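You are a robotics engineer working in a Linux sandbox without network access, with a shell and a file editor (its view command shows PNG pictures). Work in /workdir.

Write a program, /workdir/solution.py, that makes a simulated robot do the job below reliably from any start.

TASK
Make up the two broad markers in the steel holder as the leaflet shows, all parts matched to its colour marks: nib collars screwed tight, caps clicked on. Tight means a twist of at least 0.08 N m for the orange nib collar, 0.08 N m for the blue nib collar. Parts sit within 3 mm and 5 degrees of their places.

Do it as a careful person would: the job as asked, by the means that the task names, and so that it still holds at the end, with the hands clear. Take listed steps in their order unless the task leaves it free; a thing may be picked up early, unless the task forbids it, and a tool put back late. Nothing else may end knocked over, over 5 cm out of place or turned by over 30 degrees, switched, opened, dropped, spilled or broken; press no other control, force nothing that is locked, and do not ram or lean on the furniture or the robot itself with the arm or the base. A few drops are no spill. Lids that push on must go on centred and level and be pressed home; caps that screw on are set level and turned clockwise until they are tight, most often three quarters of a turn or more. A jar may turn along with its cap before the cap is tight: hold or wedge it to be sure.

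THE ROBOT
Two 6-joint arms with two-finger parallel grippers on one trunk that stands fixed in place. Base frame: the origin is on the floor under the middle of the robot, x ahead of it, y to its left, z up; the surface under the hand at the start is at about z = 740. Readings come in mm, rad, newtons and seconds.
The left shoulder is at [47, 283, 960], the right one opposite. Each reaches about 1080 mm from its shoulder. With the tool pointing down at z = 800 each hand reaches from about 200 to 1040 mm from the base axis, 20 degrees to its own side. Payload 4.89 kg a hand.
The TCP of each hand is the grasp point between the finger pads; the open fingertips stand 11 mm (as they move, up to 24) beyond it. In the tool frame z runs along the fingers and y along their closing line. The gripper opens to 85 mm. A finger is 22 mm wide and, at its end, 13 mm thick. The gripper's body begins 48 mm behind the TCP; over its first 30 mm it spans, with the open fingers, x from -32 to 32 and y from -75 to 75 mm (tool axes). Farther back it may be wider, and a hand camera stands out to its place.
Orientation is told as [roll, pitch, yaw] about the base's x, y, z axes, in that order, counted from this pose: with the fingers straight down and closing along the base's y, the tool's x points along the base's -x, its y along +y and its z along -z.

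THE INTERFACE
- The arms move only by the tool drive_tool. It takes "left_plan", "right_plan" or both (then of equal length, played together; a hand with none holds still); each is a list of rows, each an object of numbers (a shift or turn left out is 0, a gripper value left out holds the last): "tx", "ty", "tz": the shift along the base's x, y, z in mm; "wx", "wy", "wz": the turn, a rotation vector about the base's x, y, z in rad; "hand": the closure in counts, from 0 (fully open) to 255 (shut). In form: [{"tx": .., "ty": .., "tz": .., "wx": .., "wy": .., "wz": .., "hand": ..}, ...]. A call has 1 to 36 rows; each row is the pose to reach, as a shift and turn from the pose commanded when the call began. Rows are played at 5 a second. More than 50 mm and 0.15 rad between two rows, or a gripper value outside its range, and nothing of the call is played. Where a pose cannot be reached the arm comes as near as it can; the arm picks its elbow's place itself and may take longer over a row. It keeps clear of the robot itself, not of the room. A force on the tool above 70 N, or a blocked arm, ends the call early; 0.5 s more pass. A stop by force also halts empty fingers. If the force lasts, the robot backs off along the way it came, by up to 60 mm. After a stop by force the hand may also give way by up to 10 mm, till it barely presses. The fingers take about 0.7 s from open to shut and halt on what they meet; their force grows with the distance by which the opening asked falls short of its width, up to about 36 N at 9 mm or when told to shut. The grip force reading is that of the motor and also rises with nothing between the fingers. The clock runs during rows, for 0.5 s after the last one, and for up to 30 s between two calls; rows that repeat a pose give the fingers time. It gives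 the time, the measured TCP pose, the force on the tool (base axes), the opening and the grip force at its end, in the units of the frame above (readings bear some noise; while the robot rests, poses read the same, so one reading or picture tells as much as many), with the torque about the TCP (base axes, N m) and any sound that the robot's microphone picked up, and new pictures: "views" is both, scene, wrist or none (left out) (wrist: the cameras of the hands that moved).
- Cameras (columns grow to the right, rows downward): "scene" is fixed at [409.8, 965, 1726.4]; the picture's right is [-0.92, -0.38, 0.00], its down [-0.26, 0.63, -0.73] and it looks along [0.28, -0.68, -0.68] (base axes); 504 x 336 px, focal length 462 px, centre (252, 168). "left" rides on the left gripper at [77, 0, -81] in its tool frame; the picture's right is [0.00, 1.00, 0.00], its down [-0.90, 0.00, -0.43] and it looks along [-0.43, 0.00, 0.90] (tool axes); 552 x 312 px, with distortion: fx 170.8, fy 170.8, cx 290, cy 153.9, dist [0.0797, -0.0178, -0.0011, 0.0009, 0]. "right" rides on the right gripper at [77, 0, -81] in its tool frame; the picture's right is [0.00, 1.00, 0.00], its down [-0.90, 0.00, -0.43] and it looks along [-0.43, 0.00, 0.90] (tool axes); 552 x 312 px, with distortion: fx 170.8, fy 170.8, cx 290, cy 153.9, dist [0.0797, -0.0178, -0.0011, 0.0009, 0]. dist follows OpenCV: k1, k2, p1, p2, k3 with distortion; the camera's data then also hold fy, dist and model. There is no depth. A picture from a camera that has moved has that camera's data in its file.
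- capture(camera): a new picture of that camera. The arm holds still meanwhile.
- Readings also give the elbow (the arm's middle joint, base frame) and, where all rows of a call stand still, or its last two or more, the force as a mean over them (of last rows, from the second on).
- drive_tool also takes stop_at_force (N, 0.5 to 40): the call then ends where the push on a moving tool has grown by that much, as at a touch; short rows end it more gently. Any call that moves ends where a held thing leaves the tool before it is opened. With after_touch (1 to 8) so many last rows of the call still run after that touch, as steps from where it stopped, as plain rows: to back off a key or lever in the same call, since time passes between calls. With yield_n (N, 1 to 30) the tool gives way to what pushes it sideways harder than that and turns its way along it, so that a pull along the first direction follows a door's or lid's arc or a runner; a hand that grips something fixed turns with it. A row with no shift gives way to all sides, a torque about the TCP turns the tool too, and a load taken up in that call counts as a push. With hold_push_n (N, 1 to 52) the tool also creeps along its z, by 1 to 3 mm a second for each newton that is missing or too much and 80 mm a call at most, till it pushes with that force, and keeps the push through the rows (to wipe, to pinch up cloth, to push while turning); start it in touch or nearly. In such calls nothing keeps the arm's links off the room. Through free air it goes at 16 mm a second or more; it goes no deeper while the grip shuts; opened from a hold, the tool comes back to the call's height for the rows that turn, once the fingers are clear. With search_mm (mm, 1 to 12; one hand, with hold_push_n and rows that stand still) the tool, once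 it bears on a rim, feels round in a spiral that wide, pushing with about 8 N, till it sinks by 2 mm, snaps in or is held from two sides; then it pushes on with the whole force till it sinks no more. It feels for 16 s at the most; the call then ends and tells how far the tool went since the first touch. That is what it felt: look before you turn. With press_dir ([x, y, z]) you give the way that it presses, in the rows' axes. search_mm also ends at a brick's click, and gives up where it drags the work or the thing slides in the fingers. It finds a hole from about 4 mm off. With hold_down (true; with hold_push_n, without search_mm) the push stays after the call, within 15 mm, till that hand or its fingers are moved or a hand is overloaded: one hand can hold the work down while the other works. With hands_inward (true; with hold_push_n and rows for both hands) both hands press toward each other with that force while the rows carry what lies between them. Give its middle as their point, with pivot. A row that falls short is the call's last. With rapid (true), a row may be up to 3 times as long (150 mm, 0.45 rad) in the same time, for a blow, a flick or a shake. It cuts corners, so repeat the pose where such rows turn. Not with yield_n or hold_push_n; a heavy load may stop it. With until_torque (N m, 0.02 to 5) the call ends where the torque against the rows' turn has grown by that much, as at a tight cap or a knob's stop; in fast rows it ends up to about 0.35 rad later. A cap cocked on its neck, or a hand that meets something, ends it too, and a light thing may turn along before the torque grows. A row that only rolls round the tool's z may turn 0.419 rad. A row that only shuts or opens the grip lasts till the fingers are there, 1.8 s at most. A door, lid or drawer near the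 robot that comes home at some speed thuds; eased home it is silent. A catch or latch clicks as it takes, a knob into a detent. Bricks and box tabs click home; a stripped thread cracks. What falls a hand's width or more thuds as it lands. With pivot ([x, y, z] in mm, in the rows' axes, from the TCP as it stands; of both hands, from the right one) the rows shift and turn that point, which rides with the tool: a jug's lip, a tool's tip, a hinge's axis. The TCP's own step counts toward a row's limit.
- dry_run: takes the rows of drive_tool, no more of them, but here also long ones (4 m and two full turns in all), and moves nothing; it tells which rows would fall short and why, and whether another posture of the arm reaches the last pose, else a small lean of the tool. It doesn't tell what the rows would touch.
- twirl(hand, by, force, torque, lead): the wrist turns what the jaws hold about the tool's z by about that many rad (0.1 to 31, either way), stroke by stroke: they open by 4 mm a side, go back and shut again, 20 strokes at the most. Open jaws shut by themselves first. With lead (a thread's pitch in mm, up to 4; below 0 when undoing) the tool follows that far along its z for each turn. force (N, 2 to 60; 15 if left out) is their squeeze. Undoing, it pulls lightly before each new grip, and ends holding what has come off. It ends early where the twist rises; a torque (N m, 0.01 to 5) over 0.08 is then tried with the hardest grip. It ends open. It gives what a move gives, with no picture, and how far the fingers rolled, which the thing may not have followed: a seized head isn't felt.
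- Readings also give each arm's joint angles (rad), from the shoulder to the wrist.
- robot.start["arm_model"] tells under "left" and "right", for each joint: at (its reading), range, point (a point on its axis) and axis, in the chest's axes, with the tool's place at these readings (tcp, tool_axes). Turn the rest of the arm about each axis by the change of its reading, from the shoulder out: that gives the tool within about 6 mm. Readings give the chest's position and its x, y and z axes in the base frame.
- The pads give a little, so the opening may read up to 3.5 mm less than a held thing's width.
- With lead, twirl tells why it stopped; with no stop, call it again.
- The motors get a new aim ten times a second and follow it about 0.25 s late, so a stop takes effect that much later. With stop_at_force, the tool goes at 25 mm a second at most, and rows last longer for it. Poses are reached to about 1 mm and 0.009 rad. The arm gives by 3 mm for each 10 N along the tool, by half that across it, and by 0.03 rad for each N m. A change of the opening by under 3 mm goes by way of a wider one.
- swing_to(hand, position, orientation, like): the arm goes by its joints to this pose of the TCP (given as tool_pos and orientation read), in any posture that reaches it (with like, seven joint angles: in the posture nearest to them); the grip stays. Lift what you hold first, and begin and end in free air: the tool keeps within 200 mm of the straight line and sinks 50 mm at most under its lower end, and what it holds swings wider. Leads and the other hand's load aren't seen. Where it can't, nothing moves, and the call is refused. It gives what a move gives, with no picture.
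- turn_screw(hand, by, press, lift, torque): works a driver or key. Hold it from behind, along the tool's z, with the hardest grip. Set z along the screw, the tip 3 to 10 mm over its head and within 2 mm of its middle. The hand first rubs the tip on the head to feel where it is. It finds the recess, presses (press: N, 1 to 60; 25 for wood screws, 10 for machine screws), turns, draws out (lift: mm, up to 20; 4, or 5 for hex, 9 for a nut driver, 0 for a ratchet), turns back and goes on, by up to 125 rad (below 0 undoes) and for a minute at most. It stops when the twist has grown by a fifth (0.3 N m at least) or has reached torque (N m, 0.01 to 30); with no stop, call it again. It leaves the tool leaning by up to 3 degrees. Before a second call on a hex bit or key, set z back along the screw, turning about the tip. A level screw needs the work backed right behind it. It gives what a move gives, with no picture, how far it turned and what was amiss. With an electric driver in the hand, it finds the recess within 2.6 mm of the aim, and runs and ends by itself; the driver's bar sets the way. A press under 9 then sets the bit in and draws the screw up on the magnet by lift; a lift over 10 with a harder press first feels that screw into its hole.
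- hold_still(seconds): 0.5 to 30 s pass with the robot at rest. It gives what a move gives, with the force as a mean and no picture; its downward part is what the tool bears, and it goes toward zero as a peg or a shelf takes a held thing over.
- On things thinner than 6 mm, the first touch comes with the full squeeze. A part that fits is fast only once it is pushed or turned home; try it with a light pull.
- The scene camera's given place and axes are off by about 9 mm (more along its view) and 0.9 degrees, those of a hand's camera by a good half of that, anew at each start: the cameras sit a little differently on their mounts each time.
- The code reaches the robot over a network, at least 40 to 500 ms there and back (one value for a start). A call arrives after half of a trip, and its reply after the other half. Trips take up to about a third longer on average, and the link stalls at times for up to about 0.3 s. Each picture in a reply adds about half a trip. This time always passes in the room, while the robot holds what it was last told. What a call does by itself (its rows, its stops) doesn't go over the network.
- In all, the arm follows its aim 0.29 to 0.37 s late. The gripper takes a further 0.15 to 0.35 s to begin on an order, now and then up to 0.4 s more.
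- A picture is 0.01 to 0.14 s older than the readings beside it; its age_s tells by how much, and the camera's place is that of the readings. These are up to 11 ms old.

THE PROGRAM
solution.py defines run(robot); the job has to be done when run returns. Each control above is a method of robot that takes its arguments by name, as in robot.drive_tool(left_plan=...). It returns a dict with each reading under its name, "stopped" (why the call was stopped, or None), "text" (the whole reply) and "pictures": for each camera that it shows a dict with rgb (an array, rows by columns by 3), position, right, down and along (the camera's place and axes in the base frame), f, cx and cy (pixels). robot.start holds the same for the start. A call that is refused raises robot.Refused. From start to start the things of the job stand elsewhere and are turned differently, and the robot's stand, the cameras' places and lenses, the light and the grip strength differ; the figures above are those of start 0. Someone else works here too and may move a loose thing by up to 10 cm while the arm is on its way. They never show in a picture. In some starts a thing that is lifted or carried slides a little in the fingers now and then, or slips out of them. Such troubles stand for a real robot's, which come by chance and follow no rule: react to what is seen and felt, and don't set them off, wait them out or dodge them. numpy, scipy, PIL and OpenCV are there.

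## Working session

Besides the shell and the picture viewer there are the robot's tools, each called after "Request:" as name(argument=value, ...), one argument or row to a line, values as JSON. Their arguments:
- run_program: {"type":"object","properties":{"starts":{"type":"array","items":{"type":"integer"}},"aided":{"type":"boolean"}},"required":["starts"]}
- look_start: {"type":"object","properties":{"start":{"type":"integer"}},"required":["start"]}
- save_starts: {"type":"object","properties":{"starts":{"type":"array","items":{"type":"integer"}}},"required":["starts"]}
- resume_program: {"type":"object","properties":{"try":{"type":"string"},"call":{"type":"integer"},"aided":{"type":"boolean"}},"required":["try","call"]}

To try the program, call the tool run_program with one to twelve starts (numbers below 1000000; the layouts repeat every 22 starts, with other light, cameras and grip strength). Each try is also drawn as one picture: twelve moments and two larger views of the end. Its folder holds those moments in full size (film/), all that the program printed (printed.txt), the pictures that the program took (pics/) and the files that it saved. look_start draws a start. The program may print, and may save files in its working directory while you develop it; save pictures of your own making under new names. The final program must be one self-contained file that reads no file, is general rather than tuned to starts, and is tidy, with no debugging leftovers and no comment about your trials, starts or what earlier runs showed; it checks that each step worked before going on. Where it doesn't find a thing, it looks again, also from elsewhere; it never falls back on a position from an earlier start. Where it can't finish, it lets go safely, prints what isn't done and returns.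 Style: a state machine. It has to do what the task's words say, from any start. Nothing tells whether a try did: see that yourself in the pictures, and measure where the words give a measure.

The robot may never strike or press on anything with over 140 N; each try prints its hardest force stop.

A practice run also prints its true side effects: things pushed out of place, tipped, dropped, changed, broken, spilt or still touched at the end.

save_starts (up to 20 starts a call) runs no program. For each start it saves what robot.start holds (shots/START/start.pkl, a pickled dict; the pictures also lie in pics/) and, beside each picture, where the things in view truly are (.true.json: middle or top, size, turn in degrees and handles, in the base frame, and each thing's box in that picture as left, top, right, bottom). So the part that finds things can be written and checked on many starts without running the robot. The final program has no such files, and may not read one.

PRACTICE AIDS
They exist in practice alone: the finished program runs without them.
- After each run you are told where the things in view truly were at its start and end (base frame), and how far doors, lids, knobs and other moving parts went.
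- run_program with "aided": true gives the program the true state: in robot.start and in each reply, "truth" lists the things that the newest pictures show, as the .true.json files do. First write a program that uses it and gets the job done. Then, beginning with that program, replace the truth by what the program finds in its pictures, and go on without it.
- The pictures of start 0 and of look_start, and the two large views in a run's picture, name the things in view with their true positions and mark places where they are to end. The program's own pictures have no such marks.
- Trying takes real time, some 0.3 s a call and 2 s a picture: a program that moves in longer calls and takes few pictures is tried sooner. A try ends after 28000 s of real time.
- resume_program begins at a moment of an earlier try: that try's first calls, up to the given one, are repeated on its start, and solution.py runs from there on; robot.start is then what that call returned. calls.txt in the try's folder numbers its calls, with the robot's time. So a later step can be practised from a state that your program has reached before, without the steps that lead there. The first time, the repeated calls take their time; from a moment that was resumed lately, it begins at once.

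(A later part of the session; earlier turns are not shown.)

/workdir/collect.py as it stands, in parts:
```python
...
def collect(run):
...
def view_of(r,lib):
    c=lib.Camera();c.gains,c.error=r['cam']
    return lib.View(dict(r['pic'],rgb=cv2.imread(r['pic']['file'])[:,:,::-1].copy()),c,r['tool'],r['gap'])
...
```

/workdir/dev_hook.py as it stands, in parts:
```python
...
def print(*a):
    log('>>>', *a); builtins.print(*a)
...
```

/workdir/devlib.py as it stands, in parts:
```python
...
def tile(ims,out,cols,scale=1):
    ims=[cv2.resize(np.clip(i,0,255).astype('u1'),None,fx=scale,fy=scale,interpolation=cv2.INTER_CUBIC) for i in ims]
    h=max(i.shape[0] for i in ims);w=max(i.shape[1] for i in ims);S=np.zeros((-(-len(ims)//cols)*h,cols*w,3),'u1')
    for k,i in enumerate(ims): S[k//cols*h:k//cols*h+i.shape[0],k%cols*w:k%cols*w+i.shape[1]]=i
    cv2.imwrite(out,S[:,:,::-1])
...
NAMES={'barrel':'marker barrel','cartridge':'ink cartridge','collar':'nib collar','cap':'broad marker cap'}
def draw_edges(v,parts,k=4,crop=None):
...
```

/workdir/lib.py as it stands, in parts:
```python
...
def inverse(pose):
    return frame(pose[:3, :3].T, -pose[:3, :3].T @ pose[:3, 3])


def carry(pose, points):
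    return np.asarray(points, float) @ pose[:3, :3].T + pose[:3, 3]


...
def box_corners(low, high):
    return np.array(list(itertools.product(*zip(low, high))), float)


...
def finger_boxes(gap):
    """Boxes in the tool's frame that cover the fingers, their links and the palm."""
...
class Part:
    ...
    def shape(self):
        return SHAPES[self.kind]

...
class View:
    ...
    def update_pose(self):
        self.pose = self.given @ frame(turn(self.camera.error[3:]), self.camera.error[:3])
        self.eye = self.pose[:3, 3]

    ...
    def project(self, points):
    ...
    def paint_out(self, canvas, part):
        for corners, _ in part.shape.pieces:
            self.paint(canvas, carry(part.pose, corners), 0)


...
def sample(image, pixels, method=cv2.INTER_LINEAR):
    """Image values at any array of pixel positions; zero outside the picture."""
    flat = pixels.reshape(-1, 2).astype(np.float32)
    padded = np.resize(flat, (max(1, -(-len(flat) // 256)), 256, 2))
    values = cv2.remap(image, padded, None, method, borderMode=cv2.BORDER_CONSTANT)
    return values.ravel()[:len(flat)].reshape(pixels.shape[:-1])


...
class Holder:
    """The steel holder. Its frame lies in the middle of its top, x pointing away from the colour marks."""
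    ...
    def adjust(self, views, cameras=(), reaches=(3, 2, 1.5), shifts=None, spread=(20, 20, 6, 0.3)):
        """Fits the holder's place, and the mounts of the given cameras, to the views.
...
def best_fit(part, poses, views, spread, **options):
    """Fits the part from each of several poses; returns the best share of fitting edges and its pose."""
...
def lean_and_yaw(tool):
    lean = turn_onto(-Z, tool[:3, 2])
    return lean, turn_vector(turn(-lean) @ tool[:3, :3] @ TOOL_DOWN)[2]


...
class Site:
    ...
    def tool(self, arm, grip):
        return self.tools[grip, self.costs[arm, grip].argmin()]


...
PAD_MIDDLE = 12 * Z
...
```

```bash
cd /workdir && cat dev_hook.py collect.py replay.py lg.sh edit.py; nproc; ls runs
```

```text
# ================================================================ development wrapper
import pickle, time, traceback, builtins
np.set_printoptions(precision=1, suppress=True, linewidth=200)
_NAMES = {'barrel': 'marker barrel', 'cartridge': 'ink cartridge', 'collar': 'nib collar', 'cap': 'broad marker cap'}
_LOG = []
def log(*a):
    _LOG.append(' '.join(map(str, a)))
def print(*a):
    log('>>>', *a); builtins.print(*a)
class _Spy:
    def __init__(s, robot):
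        s.robot, s.Refused, s.start, s.rec, s.truth, s.clock, s.n, s.pics = robot, robot.Refused, robot.start, [], {}, 0, 0, 0
        s.note(robot.start)
    def note(s, r):
        s.clock = r.get('clock', s.clock)
        for t in r.get('truth') or []:
            s.truth[t['name']] = dict(t, call=s.n)
        c = dict(r)
        s.pics += len(r.get('pictures') or {})
        c['pictures'] = {k: dict(p, rgb=None) for k, p in (r.get('pictures') or {}).items()}
        s.rec.append(c)
    def __getattr__(s, name):
        def call(**kw):
            try:
                r = getattr(s.robot, name)(**kw)
            except s.Refused as e:
                s.rec.append(str(e)); log('   REFUSED', e); raise
            s.n += 1
            s.note(r); s.rec[-1]['kw'] = kw
            side = kw.get('hand') or ('left' if 'left_plan' in kw else 'right')
            extra = [l for l in r['text'].split('\n') if not any(k in l for k in ('_tool_pos', '_orientation', '_force', '_moment', '_gap', '_joint', '_elbow', 'chest', 'clock', 'joints allow', 'mean force', 'picture', '.png', 'camera'))]
            opts = {k[:6]: v for k, v in kw.items() if 'plan' not in k and k not in ('press_dir', 'hand')}
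            log('    #%d' % s.n, name[:5], side[0], len(kw.get(side + '_plan', [])), opts or '', np.array(r[side + '_tool_pos']), 'f', np.array(r[side + '_force']), 'gap', r[side + '_finger_gap'], ' | '.join(extra).replace('the force on the tool changed by as much as was asked', 'touch').replace('tool went since the first touch', 'went').split('; the commanded pose')[0][:200], ('pic %d' % s.pics) if r.get('pictures') else '')
            return r
        return call
def _desc(leg):
    f = lambda T: 'lean %.0f az %.0f yaw %.0f z %.0f' % (np.degrees(np.linalg.norm(lean_and_yaw(T)[0])), np.degrees(np.arctan2(T[1, 2], T[0, 2])) if T[2, 2] > -.999 else 0, np.degrees(lean_and_yaw(T)[1]), T[2, 3])
    return '%s cost %.1f take[%s] leave[%s] %s' % (leg.arm.side, leg.cost, f(leg.take), f(leg.leave), 'SEAT' if leg.rest is None else 'rest %s ax %s' % (leg.rest[:3, 3].round(), leg.rest[:3, 2].round(1)))
def _watch(cls, name, fmt):
    old = getattr(cls, name) if cls else globals()[name]
    def new(*a, **k):
        r = old(*a, **k)
        t = fmt(r, *a, **k)
        if t: log('      .' + name, t)
        return r
    setattr(cls, name, new) if cls else globals().__setitem__(name, new)
_watch(None, 'fit_mounts', lambda r, h, v: '%s place %s' % ((r * 100).round().astype(int), h.place * (1, 1, 1, 57.3)))
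_watch(Scene, 'presence', lambda r, s, p, v: r < 0.7 and '%s %.2f' % (p, r))
_watch(Scene, 'track_holder', lambda r, s, v: '%s %s' % (r, s.holder.place * (1, 1, 1, 57.3)))
_watch(Scene, 'hollowness', lambda r, s, p, v: str([x and round(float(x), 2) for x in r]))
_watch(Scene, 'fit_in_seat', lambda r, s, p, v: '%s over %.1f at %s' % (r, s.over_seat(p), p.pose[:3, 3]))
_watch(None, 'best_fit', lambda r, p, poses, *a, **k: len(poses) > 1 and 'n=%d share %.2f' % (len(poses), r[0]))
_watch(Job, 'see_grip', lambda r, j, v, g, *a: '%.2f middle %s pitch %.1f' % (r[0], carry(r[1], j.part.shape.middle), np.degrees(np.arctan2(r[1][0, 2], -r[1][2, 2]))))
_watch(Job, 'adopt', lambda r, j, leg: _desc(leg) if leg else 'none')
_watch(Scene, 'refine', lambda r, s, p, *a: p in s.parts and '%s %.2f %s' % (p, r, p.middle))
_watch(Scene, 'find_part', lambda r, s, p, v: '%s views %d %s' % (p, len(v), None if p.pose is None else (p.middle, p.axis)))
_watch(Job, 'update_grip', lambda r, j, v: '%.1f grip %s' % (r, carry(j.arm.grip, j.part.shape.middle)))
_watch(Scene, 'track_barrel', lambda r, s, c, v: '%s %s' % (r, s.part(c, 'barrel').pose[:3, 3]))
def _wrap(name):
    old = getattr(Job, name)
    def state(job):
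        spy = job.robot
        log('[%.0fs cpu %.0f]' % (spy.clock, time.process_time()), name.upper(), job.part or '')
        try:
            return old(job)
        finally:
            for p in job.scene.parts if name in ('locate',) else [job.part] if job.part and name != 'choose' else []:
                t = spy.truth.get(p.colour + ' ' + _NAMES[p.kind])
                if t and p.pose is not None:
                    log('      =', p, 'belief-truth', p.middle - t['centre'], 'tilt %.0f/%s' % (np.degrees(angle_between(p.axis, Z)), t['tilt']), 'age', spy.n - t['call'])
            if job.arm and name != 'choose': log('      = aim-pose', job.arm.aim[:3, 3] - job.arm.pose[:3, 3])
    state.__name__ = name
    setattr(Job, name, state)
for _n in 'survey calibrate locate examine choose make_room approach grasp transfer lower click release inspect screw press recover give_up finish'.split():
    if hasattr(Job, _n): _wrap(_n)
def run(robot):
    spy = _Spy(robot)
    try:
        Job(spy).run()
    except Exception:
        print(traceback.format_exc()[-900:])
    finally:
        builtins.print('clock %.0f calls %d pics %d cpu %.0f' % (spy.clock, spy.n, spy.pics, time.process_time()))
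        open('log.txt', 'w').write('\n'.join(_LOG) + '\n')
        if type(robot).__name__ != 'Replay': pickle.dump(spy.rec, open('rec.pkl', 'wb'))
"""collect(run): replays with the run's own solution.py and returns the job plus all views with the belief and truth at that time"""
import sys,glob,pickle,importlib.util,numpy as np,os,builtins
from replay import *
def module(run):
    f=glob.glob(f'/workdir/runs/{run}*/solution.py')[0];src=open(f).read().split('# ================================================================ development')[0]
    import types;m=types.ModuleType('runmod');sys.modules['runmod']=m;exec(compile(src,f,'exec'),m.__dict__);m.print=lambda *a:None;return m
def collect(run):
    out=f'/workdir/data/views_{run}.pkl'
    if os.path.exists(out): return pickle.load(open(out,'rb'))
    m=module(run);rows=[];old=m.Crew.look
    def look(s,arm):
        v=old(s,arm);r=rb.rec[rb.k];f=sys._getframe(1)
        while not isinstance(f.f_locals.get('self'),m.Job): f=f.f_back
        rows.append(dict(call=rb.k,side=arm.side,state=f.f_code.co_name,pic={k:x for k,x in v.picture.items() if k!='rgb'},tool=v.tool,gap=arm.gap,cam=v.camera,
            part=job.part and (job.part.colour,job.part.kind),grip=arm.grip if arm.held else None,truth={t['name']:t for t in r.get('truth',[])},
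            holder=job.scene.holder and job.scene.holder.place.copy(),poses={(p.colour,p.kind):(p.pose,p.seated) for p in job.scene.parts}))
        return v
    m.Crew.look=look
    rb=Replay(run);job=m.Job(rb)
    try: job.run()
    except KeyboardInterrupt: pass
    for r in rows: r['cam']=(r['cam'].gains,r['cam'].error)
    pickle.dump(rows,open(out,'wb'));return rows
def view_of(r,lib):
    c=lib.Camera();c.gains,c.error=r['cam']
    return lib.View(dict(r['pic'],rgb=cv2.imread(r['pic']['file'])[:,:,::-1].copy()),c,r['tool'],r['gap'])
if __name__=='__main__':
    for run in sys.argv[1:]: print(run,len(collect(run)))
import sys,pickle,cv2,os,glob
def unpack(r):
    if isinstance(r,str): return r
    return dict(r,pictures={k:dict(p,rgb=cv2.imread(p['file'])[:,:,::-1].copy()) for k,p in r['pictures'].items()})
def load_rec(run):
    d=glob.glob(f'/workdir/runs/{run}*')[0];rec=pickle.load(open(d+'/rec.pkl','rb'))
    files={c:sorted(glob.glob(f'{d}/pics/*_{c}.png'),key=lambda f:int(os.path.basename(f).split('_')[0])) for c in ('left','right','scene')}
    for r in rec:
        if not isinstance(r,str):
            for k,p in r['pictures'].items(): p['file']=files[k].pop(0)
    return rec
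class Replay:
    replay=True
    class Refused(Exception): pass
    def __init__(s,run,stop=None):
        s.rec=load_rec(run);s.start=unpack(s.rec[0]);s.k=0;s.stop=stop
    def next(s,**kw):
        s.k+=1
        if s.k>=len(s.rec) or s.k==s.stop: raise KeyboardInterrupt
        r=unpack(s.rec[s.k])
        if isinstance(r,str): raise s.Refused(r)
        return r
    drive_tool=twirl=capture=hold_still=next
def job_at(run,stop,mod=None):
    import lib
    mod=mod or lib
    j=mod.Job(Replay(run,stop))
    try: j.run()
    except KeyboardInterrupt: pass
    return j
if __name__=='__main__':
    import solution
    os.chdir('/workdir/tmp')
    try: solution.run(Replay(sys.argv[1]))
    except KeyboardInterrupt: pass
#!/bin/bash
# lg.sh RUN FROM_PATTERN N : condensed log
awk -v pat="$2" -v N="${3:-100}" '$0~pat{p=1} p{print}' /workdir/runs/$1*/log.txt | grep -v "aim-pose\|presence\|age [1-9]\|CHOOSE\|views'" | grep -v "^    #[0-9]* drive . [0-9]*  \[.*gap [0-9.]*  $" | sed -e 's/^ *//' -e 's/stopped in row//; s/ hand)//; s/belief-truth/b-t/' | cut -c1-190 | head -${3:-100}
import re
def sub(f,a,b,n=1):
    f='/workdir/'+f;s=open(f).read(); assert s.count(a)>=1,(f,a); open(f,'w').write(s.replace(a,b,n))
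def method(f,name,text):
    """replace a whole def (method or function) by name"""
    f='/workdir/'+f;s=open(f).read()
    m=re.search(r'^( *)def '+name+r'\(.*?(?=\n\n+(?:\1(?:def |@|# ---)|[^\s])|\n*\Z)',s,re.S|re.M); assert m,name
    open(f,'w').write(s[:m.start()]+text.strip('\n')+s[m.end():])
2
002_start1
004_start0
005_start14
005_start19
006_start1
006_start13
007_start5
008_start5
009_start5
010_start5
011_start5
012_start0
012_start2
012_start3
012_start4
012_start7
012_start9
013_start5
014_start1
014_start5
015_start0
015_start1
015_start2
015_start3
```

```bash
cd /workdir && ls runs/015_start1; cat runs/015_start1/printed.txt | head -40; grep -n ">>>" runs/015_start*/log.txt | cut -c1-200
```

```text
calls.txt
film
film.png
log.txt
pics
printed.txt
rec.pkl
solution.py
transfer: the blue barrel left the fingers
the blue collar is no longer where it was
both markers are made up
clock 854 calls 253 pics 68 cpu 85
runs/015_start0/log.txt:137:>>> the blue barrel has slid in the fingers
runs/015_start0/log.txt:587:>>> both markers are made up
runs/015_start1/log.txt:132:>>> transfer: the blue barrel left the fingers
runs/015_start1/log.txt:416:>>> the blue collar is no longer where it was
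runs/015_start1/log.txt:637:>>> both markers are made up
runs/015_start2/log.txt:79:>>> transfer: the orange barrel left the fingers
runs/015_start2/log.txt:625:>>> both markers are made up
runs/015_start3/log.txt:150:>>> approach: the left arm finds no free way
runs/015_start3/log.txt:159:>>> approach: the left arm finds no free way
runs/015_start3/log.txt:168:>>> approach: the left arm finds no free way
runs/015_start3/log.txt:177:>>> approach: the left arm finds no free way
runs/015_start3/log.txt:186:>>> approach: the left arm finds no free way
runs/015_start3/log.txt:195:>>> approach: the left arm finds no free way
runs/015_start3/log.txt:204:>>> approach: the left arm finds no free way
runs/015_start3/log.txt:213:>>> approach: the left arm finds no free way
runs/015_start3/log.txt:222:>>> approach: the left arm finds no free way
runs/015_start3/log.txt:235:>>> not done: blue barrel, orange cartridge, blue cartridge, orange collar, blue collar, orange cap, blue cap
```

```bash
cd /workdir && sed -n 360,470p runs/015_start1/log.txt | cut -c1-220
```

```text
      .see_grip 0.50 middle [-3.3  0.   8. ] pitch -5.2
      .update_grip 0.0 grip [-0.4 -0.   3.5]
      .track_holder True [725.  124.3 784.    0.1]
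      .track_barrel True [725.2 164.1 756.7]
      = orange collar belief-truth [-0.1  0.1  0.3] tilt 0/0 age 0
      = aim-pose [-0.1 -0.7 -0.3]
[450s cpu 68] LOWER orange collar
    #150 drive l 6  [724.5 164.2 899. ] f [ 1.1  0.5 -0.1] gap 29.6  
    #151 drive l 2  [724.6 164.1 890.7] f [-0.6 -0.5  0.1] gap 29.6  
    #152 drive l 14 {'stop_a': 4} [724.8 164.  876.4] f [0.2 0.5 0.2] gap 29.6 stopped in row 10 (left hand): touch 
    #153 drive l 5 {'hold_p': 10, 'search': 4} [725.4 166.3 869.5] f [-1.4  0.2  7.3] gap 29.6 the left went: [1.0, 2.0, -1.9] 
    #154 drive l 3  [725.6 166.8 869.6] f [-1.9 -1.3  5.1] gap 29.6  
    #155 drive l 3  [725.4 166.7 869.6] f [-0.1  0.2  0.6] gap 29.6  
    #156 drive l 4 {'stop_a': 4} [725.3 166.7 869.6] f [ 0.  -0.1  1.2] gap 29.6 stopped in row 3 (left hand): touch 
      = orange collar belief-truth [ 0.  -0.3 -2.1] tilt 0/1 age 0
      = aim-pose [0. 0. 0.]
[484s cpu 68] RELEASE orange collar
    #157 drive l 1  [725.3 166.7 869.6] f [-0.3  0.   0.4] gap 43.9  
      = orange collar belief-truth [ 0.   0.7 -2.1] tilt 0/0 age 0
      = aim-pose [0. 0. 0.]
[486s cpu 68] INSPECT orange collar
    #158 drive l 8  [725.7 166.9 931.9] f [0.3 0.1 0.2] gap 43.9  
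    #159 drive l 8  [690.2 165.4 941. ] f [-0.1 -0.3  0.2] gap 43.9  
    #160 drive l 1 {'views': 'wrist'} [690.3 165.5 941. ] f [ 0.3  0.6 -0.4] gap 43.9  pic 46
    #161 drive l 12  [712.5 200.2 940.3] f [-0.7  0.6  0.8] gap 43.9  
    #162 drive l 1 {'views': 'wrist'} [712.5 200.1 940.3] f [0.1 0.9 0.1] gap 43.9  pic 47
      .best_fit n=6 share 0.52
      .best_fit n=4 share 0.72
      .fit_in_seat True over 5.6 at [725.3 165.  841.6]
      = orange collar belief-truth [-0.7 -1.   0.6] tilt 0/0 age 0
      = aim-pose [-0.7 -0.3  0.5]
[498s cpu 69] SCREW orange collar
    #163 drive l 12  [725.3 165.  927.6] f [ 0.3 -0.3  0. ] gap 43.9  
    #164 drive l 1  [724.7 163.9 928.7] f [ 0.   0.8 -1.2] gap 43.9  
    #165 drive l 13 {'stop_a': 5} [725.1 164.4 872.7] f [-0.4 -0.6  0.2] gap 43.9  
    #166 twirl l 0 {'by': 16.380763822470715, 'force': 20, 'torque': 0.18, 'lead': 3.0} [725.2 165.5 867.8] f [ 0.9 -0.2 -0.5] gap 45.0 fingers rolled: 12.723 | strokes: 7 | stopped: the twist at the wrist rose to the to
    #167 drive l 1  [725.2 165.5 867.8] f [-0.6 -0.5 -0.3] gap 44.1  
      = orange collar belief-truth [0.3 0.  5.6] tilt 0/0 age 0
      = aim-pose [0. 0. 0.]
[572s cpu 69] INSPECT orange collar
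    #168 drive l 8  [725.1 165.3 935.6] f [0.2 0.1 0.1] gap 44.1  
    #169 drive l 10  [690.2 164.2 942.1] f [ 0.   0.4 -0.4] gap 44.1  
    #170 drive l 1 {'views': 'wrist'} [690.2 164.2 942. ] f [0.5 0.3 0.1] gap 44.1  pic 48
    #171 drive l 12  [711.3 199.3 941.2] f [-0.9  0.2  0.4] gap 44.1  
    #172 drive l 1 {'views': 'wrist'} [711.3 199.3 941.2] f [-0.5 -0.7 -0.2] gap 44.1  pic 49
      .best_fit n=6 share 0.48
      .best_fit n=4 share 0.71
      .fit_in_seat True over 0.6 at [725.2 164.4 836.6]
      = orange collar belief-truth [ 0.2 -0.6  0.6] tilt 0/0 age 0
      = aim-pose [ 0.6  0.4 -0.7]
[585s cpu 70] CHOOSE orange collar
      .adopt left cost 2.2 take[lean 15 az -14 yaw -14 z 771] leave[lean 15 az 0 yaw 0 z 867] SEAT
[585s cpu 71] APPROACH blue collar
    #173 drive l 12  [914.2  49.  839. ] f [ 0.2  0.1 -0.5] gap 44.1  
    #174 drive l 1 {'views': 'wrist'} [914.2  49.1 839. ] f [0.3 0.3 0.3] gap 44.1  pic 50
      .presence blue collar 0.00
>>> the blue collar is no longer where it was
      = aim-pose [ 0.3  0.1 -0.2]
[592s cpu 71] LOCATE blue collar
    #175 drive l 7  [914.   48.9 892.4] f [-0.2 -0.6 -0.9] gap 44.1  
    #176 drive l 14  [903.7  78.5 934.4] f [ 0.1  0.2 -0.1] gap 44.1  
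    #177 drive l 1 {'views': 'wrist'} [903.7  78.6 934.4] f [-0.7 -0.9 -0.3] gap 44.1  pic 51
      = orange barrel belief-truth [ 0.3 -0.9  0.7] tilt 0/0 age 0
      = blue barrel belief-truth [-0.1 -1.1  0.4] tilt 0/0 age 0
      = orange cartridge belief-truth [-0.1 -1.   0.8] tilt 0/0 age 0
      = blue cartridge belief-truth [-0.2 -1.9 -0.4] tilt 0/0 age 0
      = orange collar belief-truth [ 0.2 -0.6  0.6] tilt 0/0 age 0
      = orange cap belief-truth [ 0.1 -1.   0.6] tilt 0/0 age 0
      = blue cap belief-truth [ 0.5 -0.6  0.5] tilt 0/0 age 0
      = aim-pose [ 1.4  0.2 -1. ]
[600s cpu 71] LOCATE blue collar
      .find_part blue collar views 2 (array([962.4, 100. , 767. ]), array([0., 0., 1.]))
      = orange barrel belief-truth [ 0.3 -0.9  0.7] tilt 0/0 age 0
      = blue barrel belief-truth [-0.1 -1.1  0.4] tilt 0/0 age 0
      = orange cartridge belief-truth [-0.1 -1.   0.8] tilt 0/0 age 0
      = blue cartridge belief-truth [-0.2 -1.9 -0.4] tilt 0/0 age 0
      = orange collar belief-truth [ 0.2 -0.6  0.6] tilt 0/0 age 0
      = blue collar belief-truth [0.4 0.  0. ] tilt 0/0 age 0
      = orange cap belief-truth [ 0.1 -1.   0.6] tilt 0/0 age 0
      = blue cap belief-truth [ 0.5 -0.6  0.5] tilt 0/0 age 0
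      = aim-pose [ 1.4  0.2 -1. ]
[600s cpu 72] CHOOSE blue collar
      .adopt left cost 2.2 take[lean 15 az -12 yaw -12 z 771] leave[lean 15 az 0 yaw 0 z 867] SEAT
[600s cpu 72] APPROACH blue collar
    #178 drive l 14  [940.2 103.9 840.1] f [ 0.1  0.5 -0.5] gap 44.1  
    #179 drive l 1 {'views': 'wrist'} [940.2 103.9 840.4] f [-0.6  0.7  0.3] gap 44.1  pic 52
      .refine blue collar 0.87 [962.   99.5 767. ]
    #180 drive l 4  [957.9  99.9 829.7] f [ 0.  -0.4 -0.6] gap 44.1  
    #181 drive l 1 {'views': 'wrist'} [957.9  99.9 829.7] f [0.2 0.4 0.3] gap 44.1  pic 53
      .refine blue collar 0.86 [961.9  99.9 767.1]
      .refine blue cap 0.92 [924.8 134.4 758.6]
      = blue collar belief-truth [-0.1 -0.1  0.1] tilt 0/0 age 0
      = aim-pose [ 0.3  0.2 -1.4]
[611s cpu 73] GRASP blue collar
    #182 drive l 13 {'stop_a': 5} [957.8 100.5 772.8] f [-0.1  0.6  0.3] gap 44.1  
    #183 drive l 1  [957.8 100.4 772.8] f [-0.1 -0.9 -0.1] gap 29.7  
      = blue collar belief-truth [-0.1 -0.1  0.1] tilt 0/0 age 0
      = aim-pose [ 0.3  0.  -1.4]
[618s cpu 73] TRANSFER blue collar
    #184 drive l 7  [957.6 100.3 831.4] f [0.4 0.6 0. ] gap 29.7  
    #185 drive l 11  [760.3  84.1 914. ] f [ 0.1 -0.5  0. ] gap 29.7  
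    #186 drive l 1 {'views': 'wrist'} [760.4  84.1 914. ] f [0.7 0.1 0.3] gap 29.7  pic 54
      .see_grip 0.45 middle [-2.4 -0.   6.2] pitch -16.4
      .best_fit n=117 share 0.45
      .see_grip 0.45 middle [-2.4 -0.   6.3] pitch -16.9
      .update_grip 0.0 grip [-2.3 -0.   6.5]
      .track_holder True [725.  124.8 784.   -0.3]
      .track_barrel True [724.6  84.4 756.4]
      = blue collar belief-truth [-0.4  0.  -0.1] tilt 0/0 age 0
      = aim-pose [ 0.3 -0.   0.1]
[625s cpu 76] LOWER blue collar
```

```bash
cd /workdir && sed -n 95,160p runs/015_start3/log.txt | cut -c1-220
```

```text
    #54 drive r 1  [727.2  15.4 836.7] f [ 0.  -0.1  0.7] gap 46.1  
      = orange barrel belief-truth [0.3 0.1 0.1] tilt 0/0 age 0
      = aim-pose [-0.  0. -0.]
[169s cpu 33] INSPECT orange barrel
    #55 drive r 6  [727.3  15.5 884.2] f [-0.1 -0.1 -0.2] gap 46.1  
    #56 drive r 8  [690.9  14.4 897.5] f [0.3 1.3 0.1] gap 46.1  
    #57 drive r 1 {'views': 'wrist'} [690.9  14.4 897.5] f [-0.4  0.2 -0.2] gap 46.1  pic 21
    #58 drive r 2  [690.8  14.6 899.5] f [ 0.  -0.2 -0.6] gap 46.1  
    #59 drive r 18  [ 520.3 -468.9 1010.6] f [-0.2  0.6  0.4] gap 46.1  
    #60 drive l 17  [713.1  49.8 896.6] f [ 0.5 -0.1  0. ] gap 85.1  
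    #61 drive l 1 {'views': 'wrist'} [713.1  49.9 896.6] f [ 0.1 -0.5  0.1] gap 85.1  pic 22
      .presence blue collar 0.69
      .best_fit n=8 share 0.81
      .fit_in_seat True over 1.0 at [725.8  15.7 757.1]
      = orange barrel belief-truth [-0.3  0.7  1.1] tilt 0/0 age 0
      = aim-pose [-0.8 -1.2 -0.4]
[187s cpu 34] CHOOSE orange barrel
      .adopt left cost 8.5 take[lean 15 az 7 yaw 7 z 775] leave[lean 15 az 0 yaw 0 z 775] rest [651. 260. 756.] ax [1. 0. 0.]
[187s cpu 39] APPROACH blue barrel
    #62 drive l 13  [933.9 111.1 841.9] f [-0.3  0.1 -0.6] gap 46.5  
    #63 drive l 1 {'views': 'wrist'} [933.9 111.  841.9] f [-0.1  0.2 -0.2] gap 46.5  pic 23
      .refine blue barrel 0.92 [955.6 112.4 756.1]
    #64 drive l 6  [952.1 112.3 805. ] f [-0.8 -0.2  0.2] gap 46.5  
    #65 drive l 1 {'views': 'wrist'} [952.1 112.3 805.3] f [-0.7 -0.4  0.3] gap 46.5  pic 24
      .refine blue barrel 0.95 [955.7 112.4 756.1]
      = blue barrel belief-truth [0.7 0.4 0.1] tilt 90/90 age 0
      = aim-pose [ 0.2 -0.2  0.2]
[202s cpu 40] GRASP blue barrel
    #66 drive l 8 {'stop_a': 5} [951.5 111.8 774.7] f [-0.3  0.5  1.1] gap 46.5  
    #67 drive l 1  [951.6 111.8 774.3] f [ 0.  -0.1  1.1] gap 32.1  
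      = blue barrel belief-truth [0.7 0.4 0.1] tilt 90/90 age 0
      = aim-pose [0.9 0.2 0.6]
[208s cpu 40] TRANSFER blue barrel
    #68 drive l 4  [951.8 112.  802.7] f [ 0.3  0.2 -0.1] gap 32.1  
    #69 drive l 12  [692.4 259.9 799.7] f [ 0.2 -0.2 -0.7] gap 32.1  
    #70 drive l 1 {'views': 'wrist'} [692.5 259.9 799.7] f [ 0.  -0.9 -0.6] gap 32.1  pic 25
      .see_grip 0.85 middle [ 0.8 -0.  18.8] pitch -104.7
      .update_grip 0.0 grip [ 0.9  0.  18.7]
      = blue barrel belief-truth [ 0.7 -0.1  0.9] tilt 90/90 age 0
      = aim-pose [-1.   0.3 -0.8]
[215s cpu 40] LOWER blue barrel
    #71 drive l 4  [691.7 260.5 786.4] f [ 0.3  0.1 -0.6] gap 32.1  
    #72 drive l 2  [691.7 260.4 777.7] f [-0.9  0.4 -1.7] gap 32.1  
    #73 drive l 5 {'stop_a': 4} [691.9 260.5 774.6] f [-0.4  0.2  0.3] gap 32.1 stopped in row 4 (left hand): touch 
      = blue barrel belief-truth [1.1 0.5 0.8] tilt 90/90 age 0
      = aim-pose [0. 0. 0.]
[220s cpu 40] RELEASE blue barrel
    #74 drive l 1  [691.9 260.5 774.6] f [ 0.2 -0.3  1.5] gap 45.9  
      = blue barrel belief-truth [1.1 0.5 0.1] tilt 90/90 age 0
      = aim-pose [0. 0. 0.]
[222s cpu 40] CHOOSE blue barrel
      .adopt left cost 3.1 take[lean 45 az -180 yaw 0 z 770] leave[lean 45 az 0 yaw 0 z 832] SEAT
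[222s cpu 40] APPROACH blue barrel
      = blue barrel belief-truth [1.1 0.5 0.1] tilt 90/90 age 0
      = aim-pose [0. 0. 0.]
>>> approach: the left arm finds no free way
[222s cpu 41] RECOVER blue barrel
      = blue barrel belief-truth [1.1 0.5 0.1] tilt 90/90 age 0
      = aim-pose [0. 0. 0.]
[222s cpu 41] CHOOSE blue barrel
      .adopt left cost 3.1 take[lean 45 az -180 yaw 0 z 770] leave[lean 45 az 0 yaw 0 z 832] SEAT
[222s cpu 41] APPROACH blue barrel
      = blue barrel belief-truth [1.1 0.5 0.1] tilt 90/90 age 0
      = aim-pose [0. 0. 0.]
>>> approach: the left arm finds no free way
[222s cpu 41] RECOVER blue barrel
```

```bash
cd /workdir && cat > t8.py <<'E'
import sys,numpy as np,lib
from collect import *
from lib import *
np.set_printoptions(precision=1,suppress=True,linewidth=200)
N={'barrel': 'marker barrel', 'cartridge': 'ink cartridge', 'collar': 'nib collar', 'cap': 'broad marker cap'}
for run in sys.argv[1:]:
  for r in collect(run):
    if r['grip'] is None: continue
    c,k=r['part'];t=r['truth'].get(c+' '+N[k])
    v=view_of(r,lib);P=Part(c,k,r['tool']@r['grip'])
    tm=carry(inverse(r['tool']),t['centre']) if t else None
    out=[]
    for sp in [(0.2,0,4,0,0.1,0),(0.2,1.0,4,0.0,0.1,0),(1,1.0,4,0.02,0.1,0.02)]:
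        across=v.tool[:3,1]
        s,pose=best_fit(P,[P.pose],[v],sp,axes=np.c_[np.cross(across,Z),across,Z],grip_point=carry(v.tool,PAD_MIDDLE))
        out.append('%.2f %s'%(s,carry(inverse(v.tool)@pose,P.shape.middle)-carry(r['grip'],P.shape.middle)))
    print(run[-2:],r['side'][0],c[0],k[:4],'true-bel',None if tm is None else tm-carry(r['grip'],P.shape.middle),'|',' | '.join(out))
E
python3 t8.py 015_start0 015_start1 015_start2 015_start3
```

```text
t0 r o barr true-bel [ 0.5  0.2 -0.8] | 0.35 [-0.9 -0.   0.2] | 0.76 [-0.   1.  -0.1] | 0.77 [-0.   1.  -0.4]
t0 r b barr true-bel [0.9 1.2 0.1] | 0.44 [-0.2  0.   0.5] | 0.90 [0.1 0.9 0.3] | 0.91 [0.3 1.  0.1]
t0 r b barr true-bel [ 1.4  0.3 -3.7] | 0.58 [-1.1 -0.  -0.8] | 0.81 [-0.9  0.7 -1.2] | 0.93 [ 0.5  1.  -3. ]
t0 l o cart true-bel [-1.  -0.7 -0.9] | 0.49 [-0.4 -0.  -0.5] | 0.73 [-0.2  0.8 -0.3] | 0.76 [-0.4  0.7 -0.3]
t0 l b cart true-bel [-1.9 -0.4 -1.4] | 0.70 [-0.5  0.  -1.1] | 0.80 [-0.7  0.7 -0.3] | 0.81 [-0.9  0.6  0.3]
t0 l o coll true-bel [-0.2 -0.4 -0.3] | 0.30 [ 0.2 -0.  -0.3] | 0.57 [-0.1  1.1 -0.1] | 0.58 [-0.5  1.   0.4]
t0 r b coll true-bel [-0.6  0.4 -0.4] | 0.45 [-0.  -0.  -0.2] | 0.53 [ 0.   0.6 -0.4] | 0.55 [-0.5  0.6  0.3]
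t0 l o cap true-bel [-0.3  0.4 -0.2] | 0.39 [ 0.  -0.  -0.1] | 0.60 [ 0.2  1.  -0.3] | 0.64 [ 0.5  0.8 -0.5]
t0 l b cap true-bel [-0.3 -0.5 -0.8] | 0.58 [0.2 0.  0.1] | 0.82 [0.  1.2 0.8] | 0.82 [-0.2  1.2  1.1]
t1 l o barr true-bel [-0.1  0.3  0.4] | 0.64 [-0.  -0.  -0.1] | 0.85 [ 0.  -0.6 -0.2] | 0.84 [ 0.4 -0.6 -0.7]
t1 l b barr true-bel [ 0.4 -0.3  0.2] | 0.71 [-0.1 -0.  -0.6] | 0.88 [-0.1 -0.6 -0.6] | 0.89 [ 0.1 -0.6 -0.9]
t1 l o cart true-bel [-1.  -0.3 -0.2] | 0.64 [-0.5 -0.  -0.2] | 0.79 [-0.5 -0.7 -0.4] | 0.80 [-0.4 -0.7 -0.6]
t1 l b cart true-bel [-0.4  0.7  0.1] | 0.81 [-0.8 -0.   0.6] | 0.85 [-0.8 -0.2  0.5] | 0.85 [-1.  -0.2  0.8]
t1 l o coll true-bel [-0.1 -0.1  0.3] | 0.44 [-0.3  0.   0.7] | 0.77 [-0.2 -0.7  0.7] | 0.78 [ 0.7 -0.7 -0.7]
t1 l b coll true-bel [-0.4 -0.   0. ] | 0.45 [-0.2 -0.  -0.3] | 0.54 [-0.1 -0.8 -0.1] | 0.57 [ 0.3 -0.9 -0.6]
t1 l o cap true-bel [-0.3 -0.4 -0.1] | 0.71 [ 0.2  0.  -0.5] | 0.72 [ 0.2 -0.5 -0.4] | 0.72 [ 0.4 -0.4 -0.5]
t1 l b cap true-bel [-0.2  0.  -0.2] | 0.72 [ 0.1 -0.  -0.1] | 0.76 [-0.  -0.3  0. ] | 0.76 [ 0.1 -0.2 -0. ]
t2 l b barr true-bel [ 0.5 -0.1 -0.1] | 0.87 [-0.  -0.   0.3] | 0.89 [-0.   0.1  0.3] | 0.91 [-0.2 -0.1  0.6]
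t2 r o barr true-bel [ 0.6  0.7 -0.2] | 0.85 [ 0.   0.  -0.4] | 0.89 [-0.   0.3 -0.3] | 0.89 [-0.1  0.2 -0.1]
t2 r o cart true-bel [0.5 0.1 0.4] | 0.74 [-0.6  0.   0.1] | 0.82 [-0.4  0.2  0.1] | 0.83 [-0.7  0.1  0.2]
t2 l b cart true-bel [-0.1  0.  -0.6] | 0.78 [-0.9 -0.   0.8] | 0.78 [-0.9  0.1  0.8] | 0.78 [-0.8  0.1  0.9]
t2 l o coll true-bel [0.7 0.  0.4] | 0.76 [-0.2  0.   0. ] | 0.76 [-0.2 -0.1 -0. ] | 0.78 [ 0.   0.  -0.1]
t2 r b coll true-bel [ 1.1 -0.6  0.1] | 0.80 [ 0.1 -0.   0.5] | 0.86 [-0.2  0.4  0.9] | 0.88 [ 1.1  0.3 -0.8]
t2 l o cap true-bel [ 0.1  0.2 -0. ] | 0.74 [-0.7  0.   0. ] | 0.75 [-0.6  0.2 -0. ] | 0.73 [-0.3  0.2 -0.6]
t2 l b cap true-bel [-0.1 -0.5 -0.1] | 0.88 [ 0.1  0.  -0.4] | 0.85 [ 0.   0.2 -0.3] | 0.86 [-0.1  0.2 -0.2]
t3 r o barr true-bel [-0.  -0.2  0.2] | 0.70 [-0.1  0.   0. ] | 0.87 [-0.1  0.7 -0.1] | 0.86 [ 0.   0.7 -0.2]
t3 l b barr true-bel [1.  0.1 0.7] | 0.85 [-0.1 -0.   0.1] | 0.93 [-0.   0.4 -0.1] | 0.92 [-0.2  0.4  0.1]
```

```bash
cd /workdir && cat devlib.py | head -80; cat > t9.py <<'E'
import sys,numpy as np,lib,cv2
from collect import *
from lib import *
np.set_printoptions(precision=2,suppress=True,linewidth=200)
for run in sys.argv[1:]:
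  rows=collect(run)
  cams={}
  def mk(r):
    v=view_of(r,lib)
    c=cams.setdefault(r['side'],v.camera);v.camera=c;v.update_pose()
    for (col,k),(pose,s) in r['poses'].items():
        if pose is not None: v.paint_out(v.bare,Part(col,k,pose))
    return v
  first=[r for r in rows if r['state'] in('survey','calibrate')]
  h0=[r['holder'] for r in rows if r['state']=='approach'][0]
  H=Holder(h0,1);vs=[mk(r) for r in first]
  print(run,h0*(1,1,1,57.3),{s:c.error*(1,1,1,1e3,1e3,1e3) for s,c in cams.items()})
  for r in rows:
    v=mk(r);H.place=h0.copy()
    vis=sample(v.bare,v.project(carry(H.pose,H.points))).mean()
    if vis<0.4: continue
    s=H.adjust([v],spread=(2,2,0.05,0.02))[0]
    if s<0.3: continue
    print(' ',r['call'],r['side'][0],r['state'][:6],'d %.0f'%np.linalg.norm(v.eye-h0[:3]),'px',v.project(h0[:3]).round(),'yaw %.0f'%np.degrees(lean_and_yaw(v.tool)[1]),'%.2f/%.2f'%(s,vis),(H.place-h0)*(1,1,1,57.3))
E
python3 t9.py 015_start0
```

```text
from lib import *
import pickle,time
np.set_printoptions(precision=2,suppress=True,linewidth=200)
def load(f):
    T,out=pickle.load(open(f,'rb'))
    cams={s:Camera() for s in SIDES}
    views=[View(o.get('pic2',o['pic']),cams[o['side']],frame(o['R'],o['p']),o.get('gap',85)) for o in out]
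    return T,cams,views
def load_cal(s):
    T,cams,views=load(f'data/{s}.pkl');h=spot_holder(views[:4]);sh=calibrate(h,views)
    return T,cams,views,h
def tile(ims,out,cols,scale=1):
    ims=[cv2.resize(np.clip(i,0,255).astype('u1'),None,fx=scale,fy=scale,interpolation=cv2.INTER_CUBIC) for i in ims]
    h=max(i.shape[0] for i in ims);w=max(i.shape[1] for i in ims);S=np.zeros((-(-len(ims)//cols)*h,cols*w,3),'u1')
    for k,i in enumerate(ims): S[k//cols*h:k//cols*h+i.shape[0],k%cols*w:k%cols*w+i.shape[1]]=i
    cv2.imwrite(out,S[:,:,::-1])
import json,glob
def pngview(f,cam=None,gap=85):
    d=json.load(open(f.replace('.png','.json')));d={k:(np.array(v) if isinstance(v,list) else v) for k,v in d.items()}
    d['rgb']=cv2.imread(f)[:,:,::-1].copy()
    a=np.arcsin(0.4294);CR=np.array([[0,1,0],[-np.cos(a),0,-np.sin(a)],[-np.sin(a),0,np.cos(a)]]).T
    tool=frame(np.c_[d['right'],d['down'],d['along']],d['position'])@inverse(frame(CR,(77,0,-81.5)))
    return View(d,cam or Camera(),tool,gap)
def rectify(v,origin,ex,ey,xr,yr,k=6,grid=10):
    xs=np.arange(xr[0],xr[1],1/k);ys=np.arange(yr[1],yr[0],-1/k)
    P=np.array(origin)+xs[None,:,None]*np.array(ex)+ys[:,None,None]*np.array(ey)
    im=cv2.remap(v.image,v.project(P).astype('f4'),None,cv2.INTER_CUBIC);im=np.clip(im,0,255).astype('u1').copy()
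    if grid:
      for x in range(int(np.ceil(xr[0]/grid))*grid,int(xr[1]),grid):
        for y in range(int(np.ceil(yr[0]/grid))*grid,int(yr[1]),grid):
            cv2.drawMarker(im,(int((x-xr[0])*k),int((yr[1]-y)*k)),(0,255,0) if x and y else (255,0,255),cv2.MARKER_CROSS,5)
    return im
def load_quick(s):
    T,cams,views=load(f'data/{s}.pkl');e,p=pickle.load(open(f'data/{s}.cal','rb'))
    for k in cams: cams[k].error=e[k]
    for v in views: v.update_pose()
    return T,cams,views,Holder(p,1)
NAMES={'barrel':'marker barrel','cartridge':'ink cartridge','collar':'nib collar','cap':'broad marker cap'}
def draw_edges(v,parts,k=4,crop=None):
    im=cv2.resize(np.clip(v.image,0,255).astype('u1'),None,fx=k,fy=k,interpolation=cv2.INTER_CUBIC)
    for p in parts:
        if p.pose is None: continue
        _,px,n=colour_edges(v,p.shape,p.pose)
        for a,b in zip(px,n):
            a=(a+.5)*k-.5;cv2.circle(im,tuple(np.rint(a).astype(int)),1 if k>2 else 0,(0,255,0),-1)
    if crop is not None:
        c=(v.project(crop[0])+.5)*k;im=cv2.getRectSubPix(im,(crop[1],crop[1]),tuple(map(float,c)))
    return im
def load_any(s):
    import os
    if os.path.exists(f'data/{s}.cal'): return load_quick(s)
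    T,cams,views=load(f'runs/006_start{s}/cal.pkl');c=T['steel marker holder']['centre'];h=Holder([c[0],c[1],784,0],1);calibrate(h,views)
    pickle.dump((T,[dict(o,pic=o['pic2']) for o in pickle.load(open(f'runs/006_start{s}/cal.pkl','rb'))[1]]),open(f'data/{s}.pkl','wb'))
    pickle.dump(({k:c.error for k,c in cams.items()},h.place),open(f'data/{s}.cal','wb'))
    return T,cams,views,h
class FakeRobot:
    def __init__(s,k=0): s.start=pickle.load(open(f'shots/{k}/start.pkl','rb'))
def describe(leg):
    if leg is None: return 'NO PLAN'
    f=lambda T:'lean %.0f az %.0f yaw %.0f z %.0f'%(np.degrees(np.linalg.norm(lean_and_yaw(T)[0])),np.degrees(np.arctan2(T[1,2],T[0,2])) if T[2,2]>-.999 else 0,np.degrees(lean_and_yaw(T)[1]),T[2,3])
    return '%s cost %.1f take[%s] leave[%s] %s'%(leg.arm.side,leg.cost,f(leg.take),f(leg.leave),'SEAT' if leg.rest is None else 'rest %s ax %s'%(leg.rest[:3,3].round(),leg.rest[:3,2].round(1)))
015_start0 [725.5   75.61 783.36  -0.01] {'left': array([ 0.32,  2.34, -9.98, -8.49, -5.9 , 11.7 ]), 'right': array([ 7.88, -5.45,  1.98,  2.44,  3.  , -7.65])}
  3 l survey d 366 px [210. 142.] yaw 0 0.99/1.00 [-0.33 -0.03 -0.    0.09]
  5 l survey d 335 px [205.  39.] yaw 0 0.98/1.00 [ 0.11 -0.03 -0.    0.02]
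  8 r survey d 399 px [487.  37.] yaw -0 0.88/1.00 [ 0.08 -0.11  0.   -0.08]
  10 r survey d 436 px [458. 146.] yaw 0 0.89/1.00 [-0.55  0.23 -0.   -0.25]
  12 r calibr d 203 px [304. 141.] yaw -90 0.99/1.00 [-0.01 -0.22 -0.   -0.04]
  14 r calibr d 215 px [284. 116.] yaw -0 0.65/1.00 [-0.19 -0.29 -0.    0.14]
  16 r calibr d 213 px [283. 128.] yaw -0 0.97/1.00 [ 0.    0.28 -0.    0.05]
  18 r calibr d 214 px [300. 156.] yaw 67 0.97/1.00 [ 0.05  0.07  0.   -0.13]
  20 r calibr d 214 px [295. 157.] yaw 135 0.92/1.00 [ 0.5   0.09  0.   -0.09]
  25 l calibr d 228 px [283. 151.] yaw 90 0.90/1.00 [ 0.22  0.68  0.01 -0.27]
  27 l calibr d 228 px [291. 109.] yaw -0 0.72/1.00 [-0.13 -0.09 -0.   -0.09]
  29 l calibr d 225 px [291. 123.] yaw 0 0.97/1.00 [-0.37  0.04 -0.    0.04]
  31 l calibr d 225 px [276. 148.] yaw -67 0.99/1.00 [ 0.03  0.05 -0.    0.08]
  33 l calibr d 226 px [281. 149.] yaw -135 0.96/1.00 [-0.03 -0.32 -0.    0.05]
  46 r transf d 139 px [215.  53.] yaw -0 0.63/0.84 [ 0.68 -0.32  0.    0.21]
  58 l inspec d 224 px [260. 132.] yaw -0 0.56/0.72 [-0.57  0.28 -0.    0.34]
  60 l inspec d 243 px [258. 148.] yaw -45 0.63/0.74 [-0.26  0.02  0.    0.4 ]
  64 r approa d 251 px [477.  42.] yaw -14 0.49/0.62 [ 0.02  0.09  0.   -0.03]
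  66 r approa d 232 px [511.  40.] yaw -14 0.43/0.51 [-0.07 -0.02  0.   -0.22]
  72 r transf d 247 px [284. 135.] yaw 90 0.64/0.67 [ 0.58  0.25  0.   -0.26]
  75 r transf d 248 px [285. 131.] yaw 90 0.67/0.70 [ 0.44 -0.19  0.   -0.22]
  107 l transf d 287 px [266. 106.] yaw -15 0.49/0.62 [ 0.07 -2.18  0.    0.18]
  118 l inspec d 251 px [261. 144.] yaw -45 0.33/0.43 [-0.34 -1.64  0.    0.36]
  128 l transf d 284 px [317.  89.] yaw -15 0.49/0.66 [ 0.12 -1.83  0.    0.15]
  140 l inspec d 251 px [347. 127.] yaw 23 0.35/0.46 [ 0.08 -1.34  0.   -0.09]
  149 l transf d 224 px [259. 104.] yaw 0 0.49/0.59 [ 0.46 -2.16  0.    0.18]
  160 l inspec d 277 px [263. 130.] yaw -45 0.38/0.46 [-0.23 -1.86  0.    0.29]
  170 l inspec d 275 px [264. 129.] yaw -45 0.40/0.45 [-0.4  -1.85  0.   -0.06]
  182 r transf d 196 px [324.  84.] yaw 0 0.47/0.54 [ 0.42 -1.83  0.   -0.26]
  206 r inspec d 264 px [314. 136.] yaw 45 0.31/0.46 [ 0.39 -1.73  0.   -0.36]
  219 l transf d 247 px [259.  69.] yaw -1 0.47/0.51 [ 0.24 -1.89 -0.   -0.16]
  249 l inspec d 280 px [263. 127.] yaw -45 0.36/0.45 [-0.09 -1.78  0.   -0.09]
  259 l transf d 267 px [319. 100.] yaw -0 0.48/0.59 [ 0.26 -1.5   0.   -0.26]
  274 l inspec d 285 px [318. 127.] yaw 45 0.36/0.46 [ 0.59 -1.14  0.   -0.49]
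```

```bash
cd /workdir && cat > t10.py <<'E'
import sys,numpy as np,lib,cv2
from collect import *
from devlib import *
ims=[]
for run,sel in (('015_start0',(0,5,8)),('015_start1',(0,4,7))):
  rows=[r for r in collect(run) if r['grip'] is not None]
  for i in sel:
    r=rows[i];c,k=r['part'];v=view_of(r,lib);P=Part(c,k,r['tool']@r['grip'])
    print(r['truth'][c+' '+NAMES[k]]['centre'],r['gap'],r['pic']['cx'],r['pic']['age_s'])
    K=6;im=draw_edges(v,[P],K)
    for lo,hi in finger_boxes(r['gap'])[:1]+finger_boxes(r['gap'])[4:5]:
        px=(v.project(carry(v.tool,box_corners(lo,hi)))+.5)*K-.5
        cv2.polylines(im,[cv2.convexHull(np.rint(px).astype('i4'))],True,(255,0,255),1)
    c=(v.project(carry(v.tool,(0,0,10)))+.5)*K
    ims.append(cv2.getRectSubPix(im,(640,560),tuple(map(float,c))))
tile(ims,'tmp/a.png',3)
E
python3 t10.py
```

```text
[765.0, 115.0, 854.0] 32.1 290.0 0.024
[767.0, 113.0, 907.0] 29.9 290.0 0.037
[766.0, 32.0, 934.0] 29.3 290.0 0.028
[766.0, 165.0, 854.0] 32.1 290.0 0.037
[765.0, 165.0, 908.0] 30.1 290.0 0.048
[765.0, 85.0, 934.0] 29.6 290.0 0.022
```

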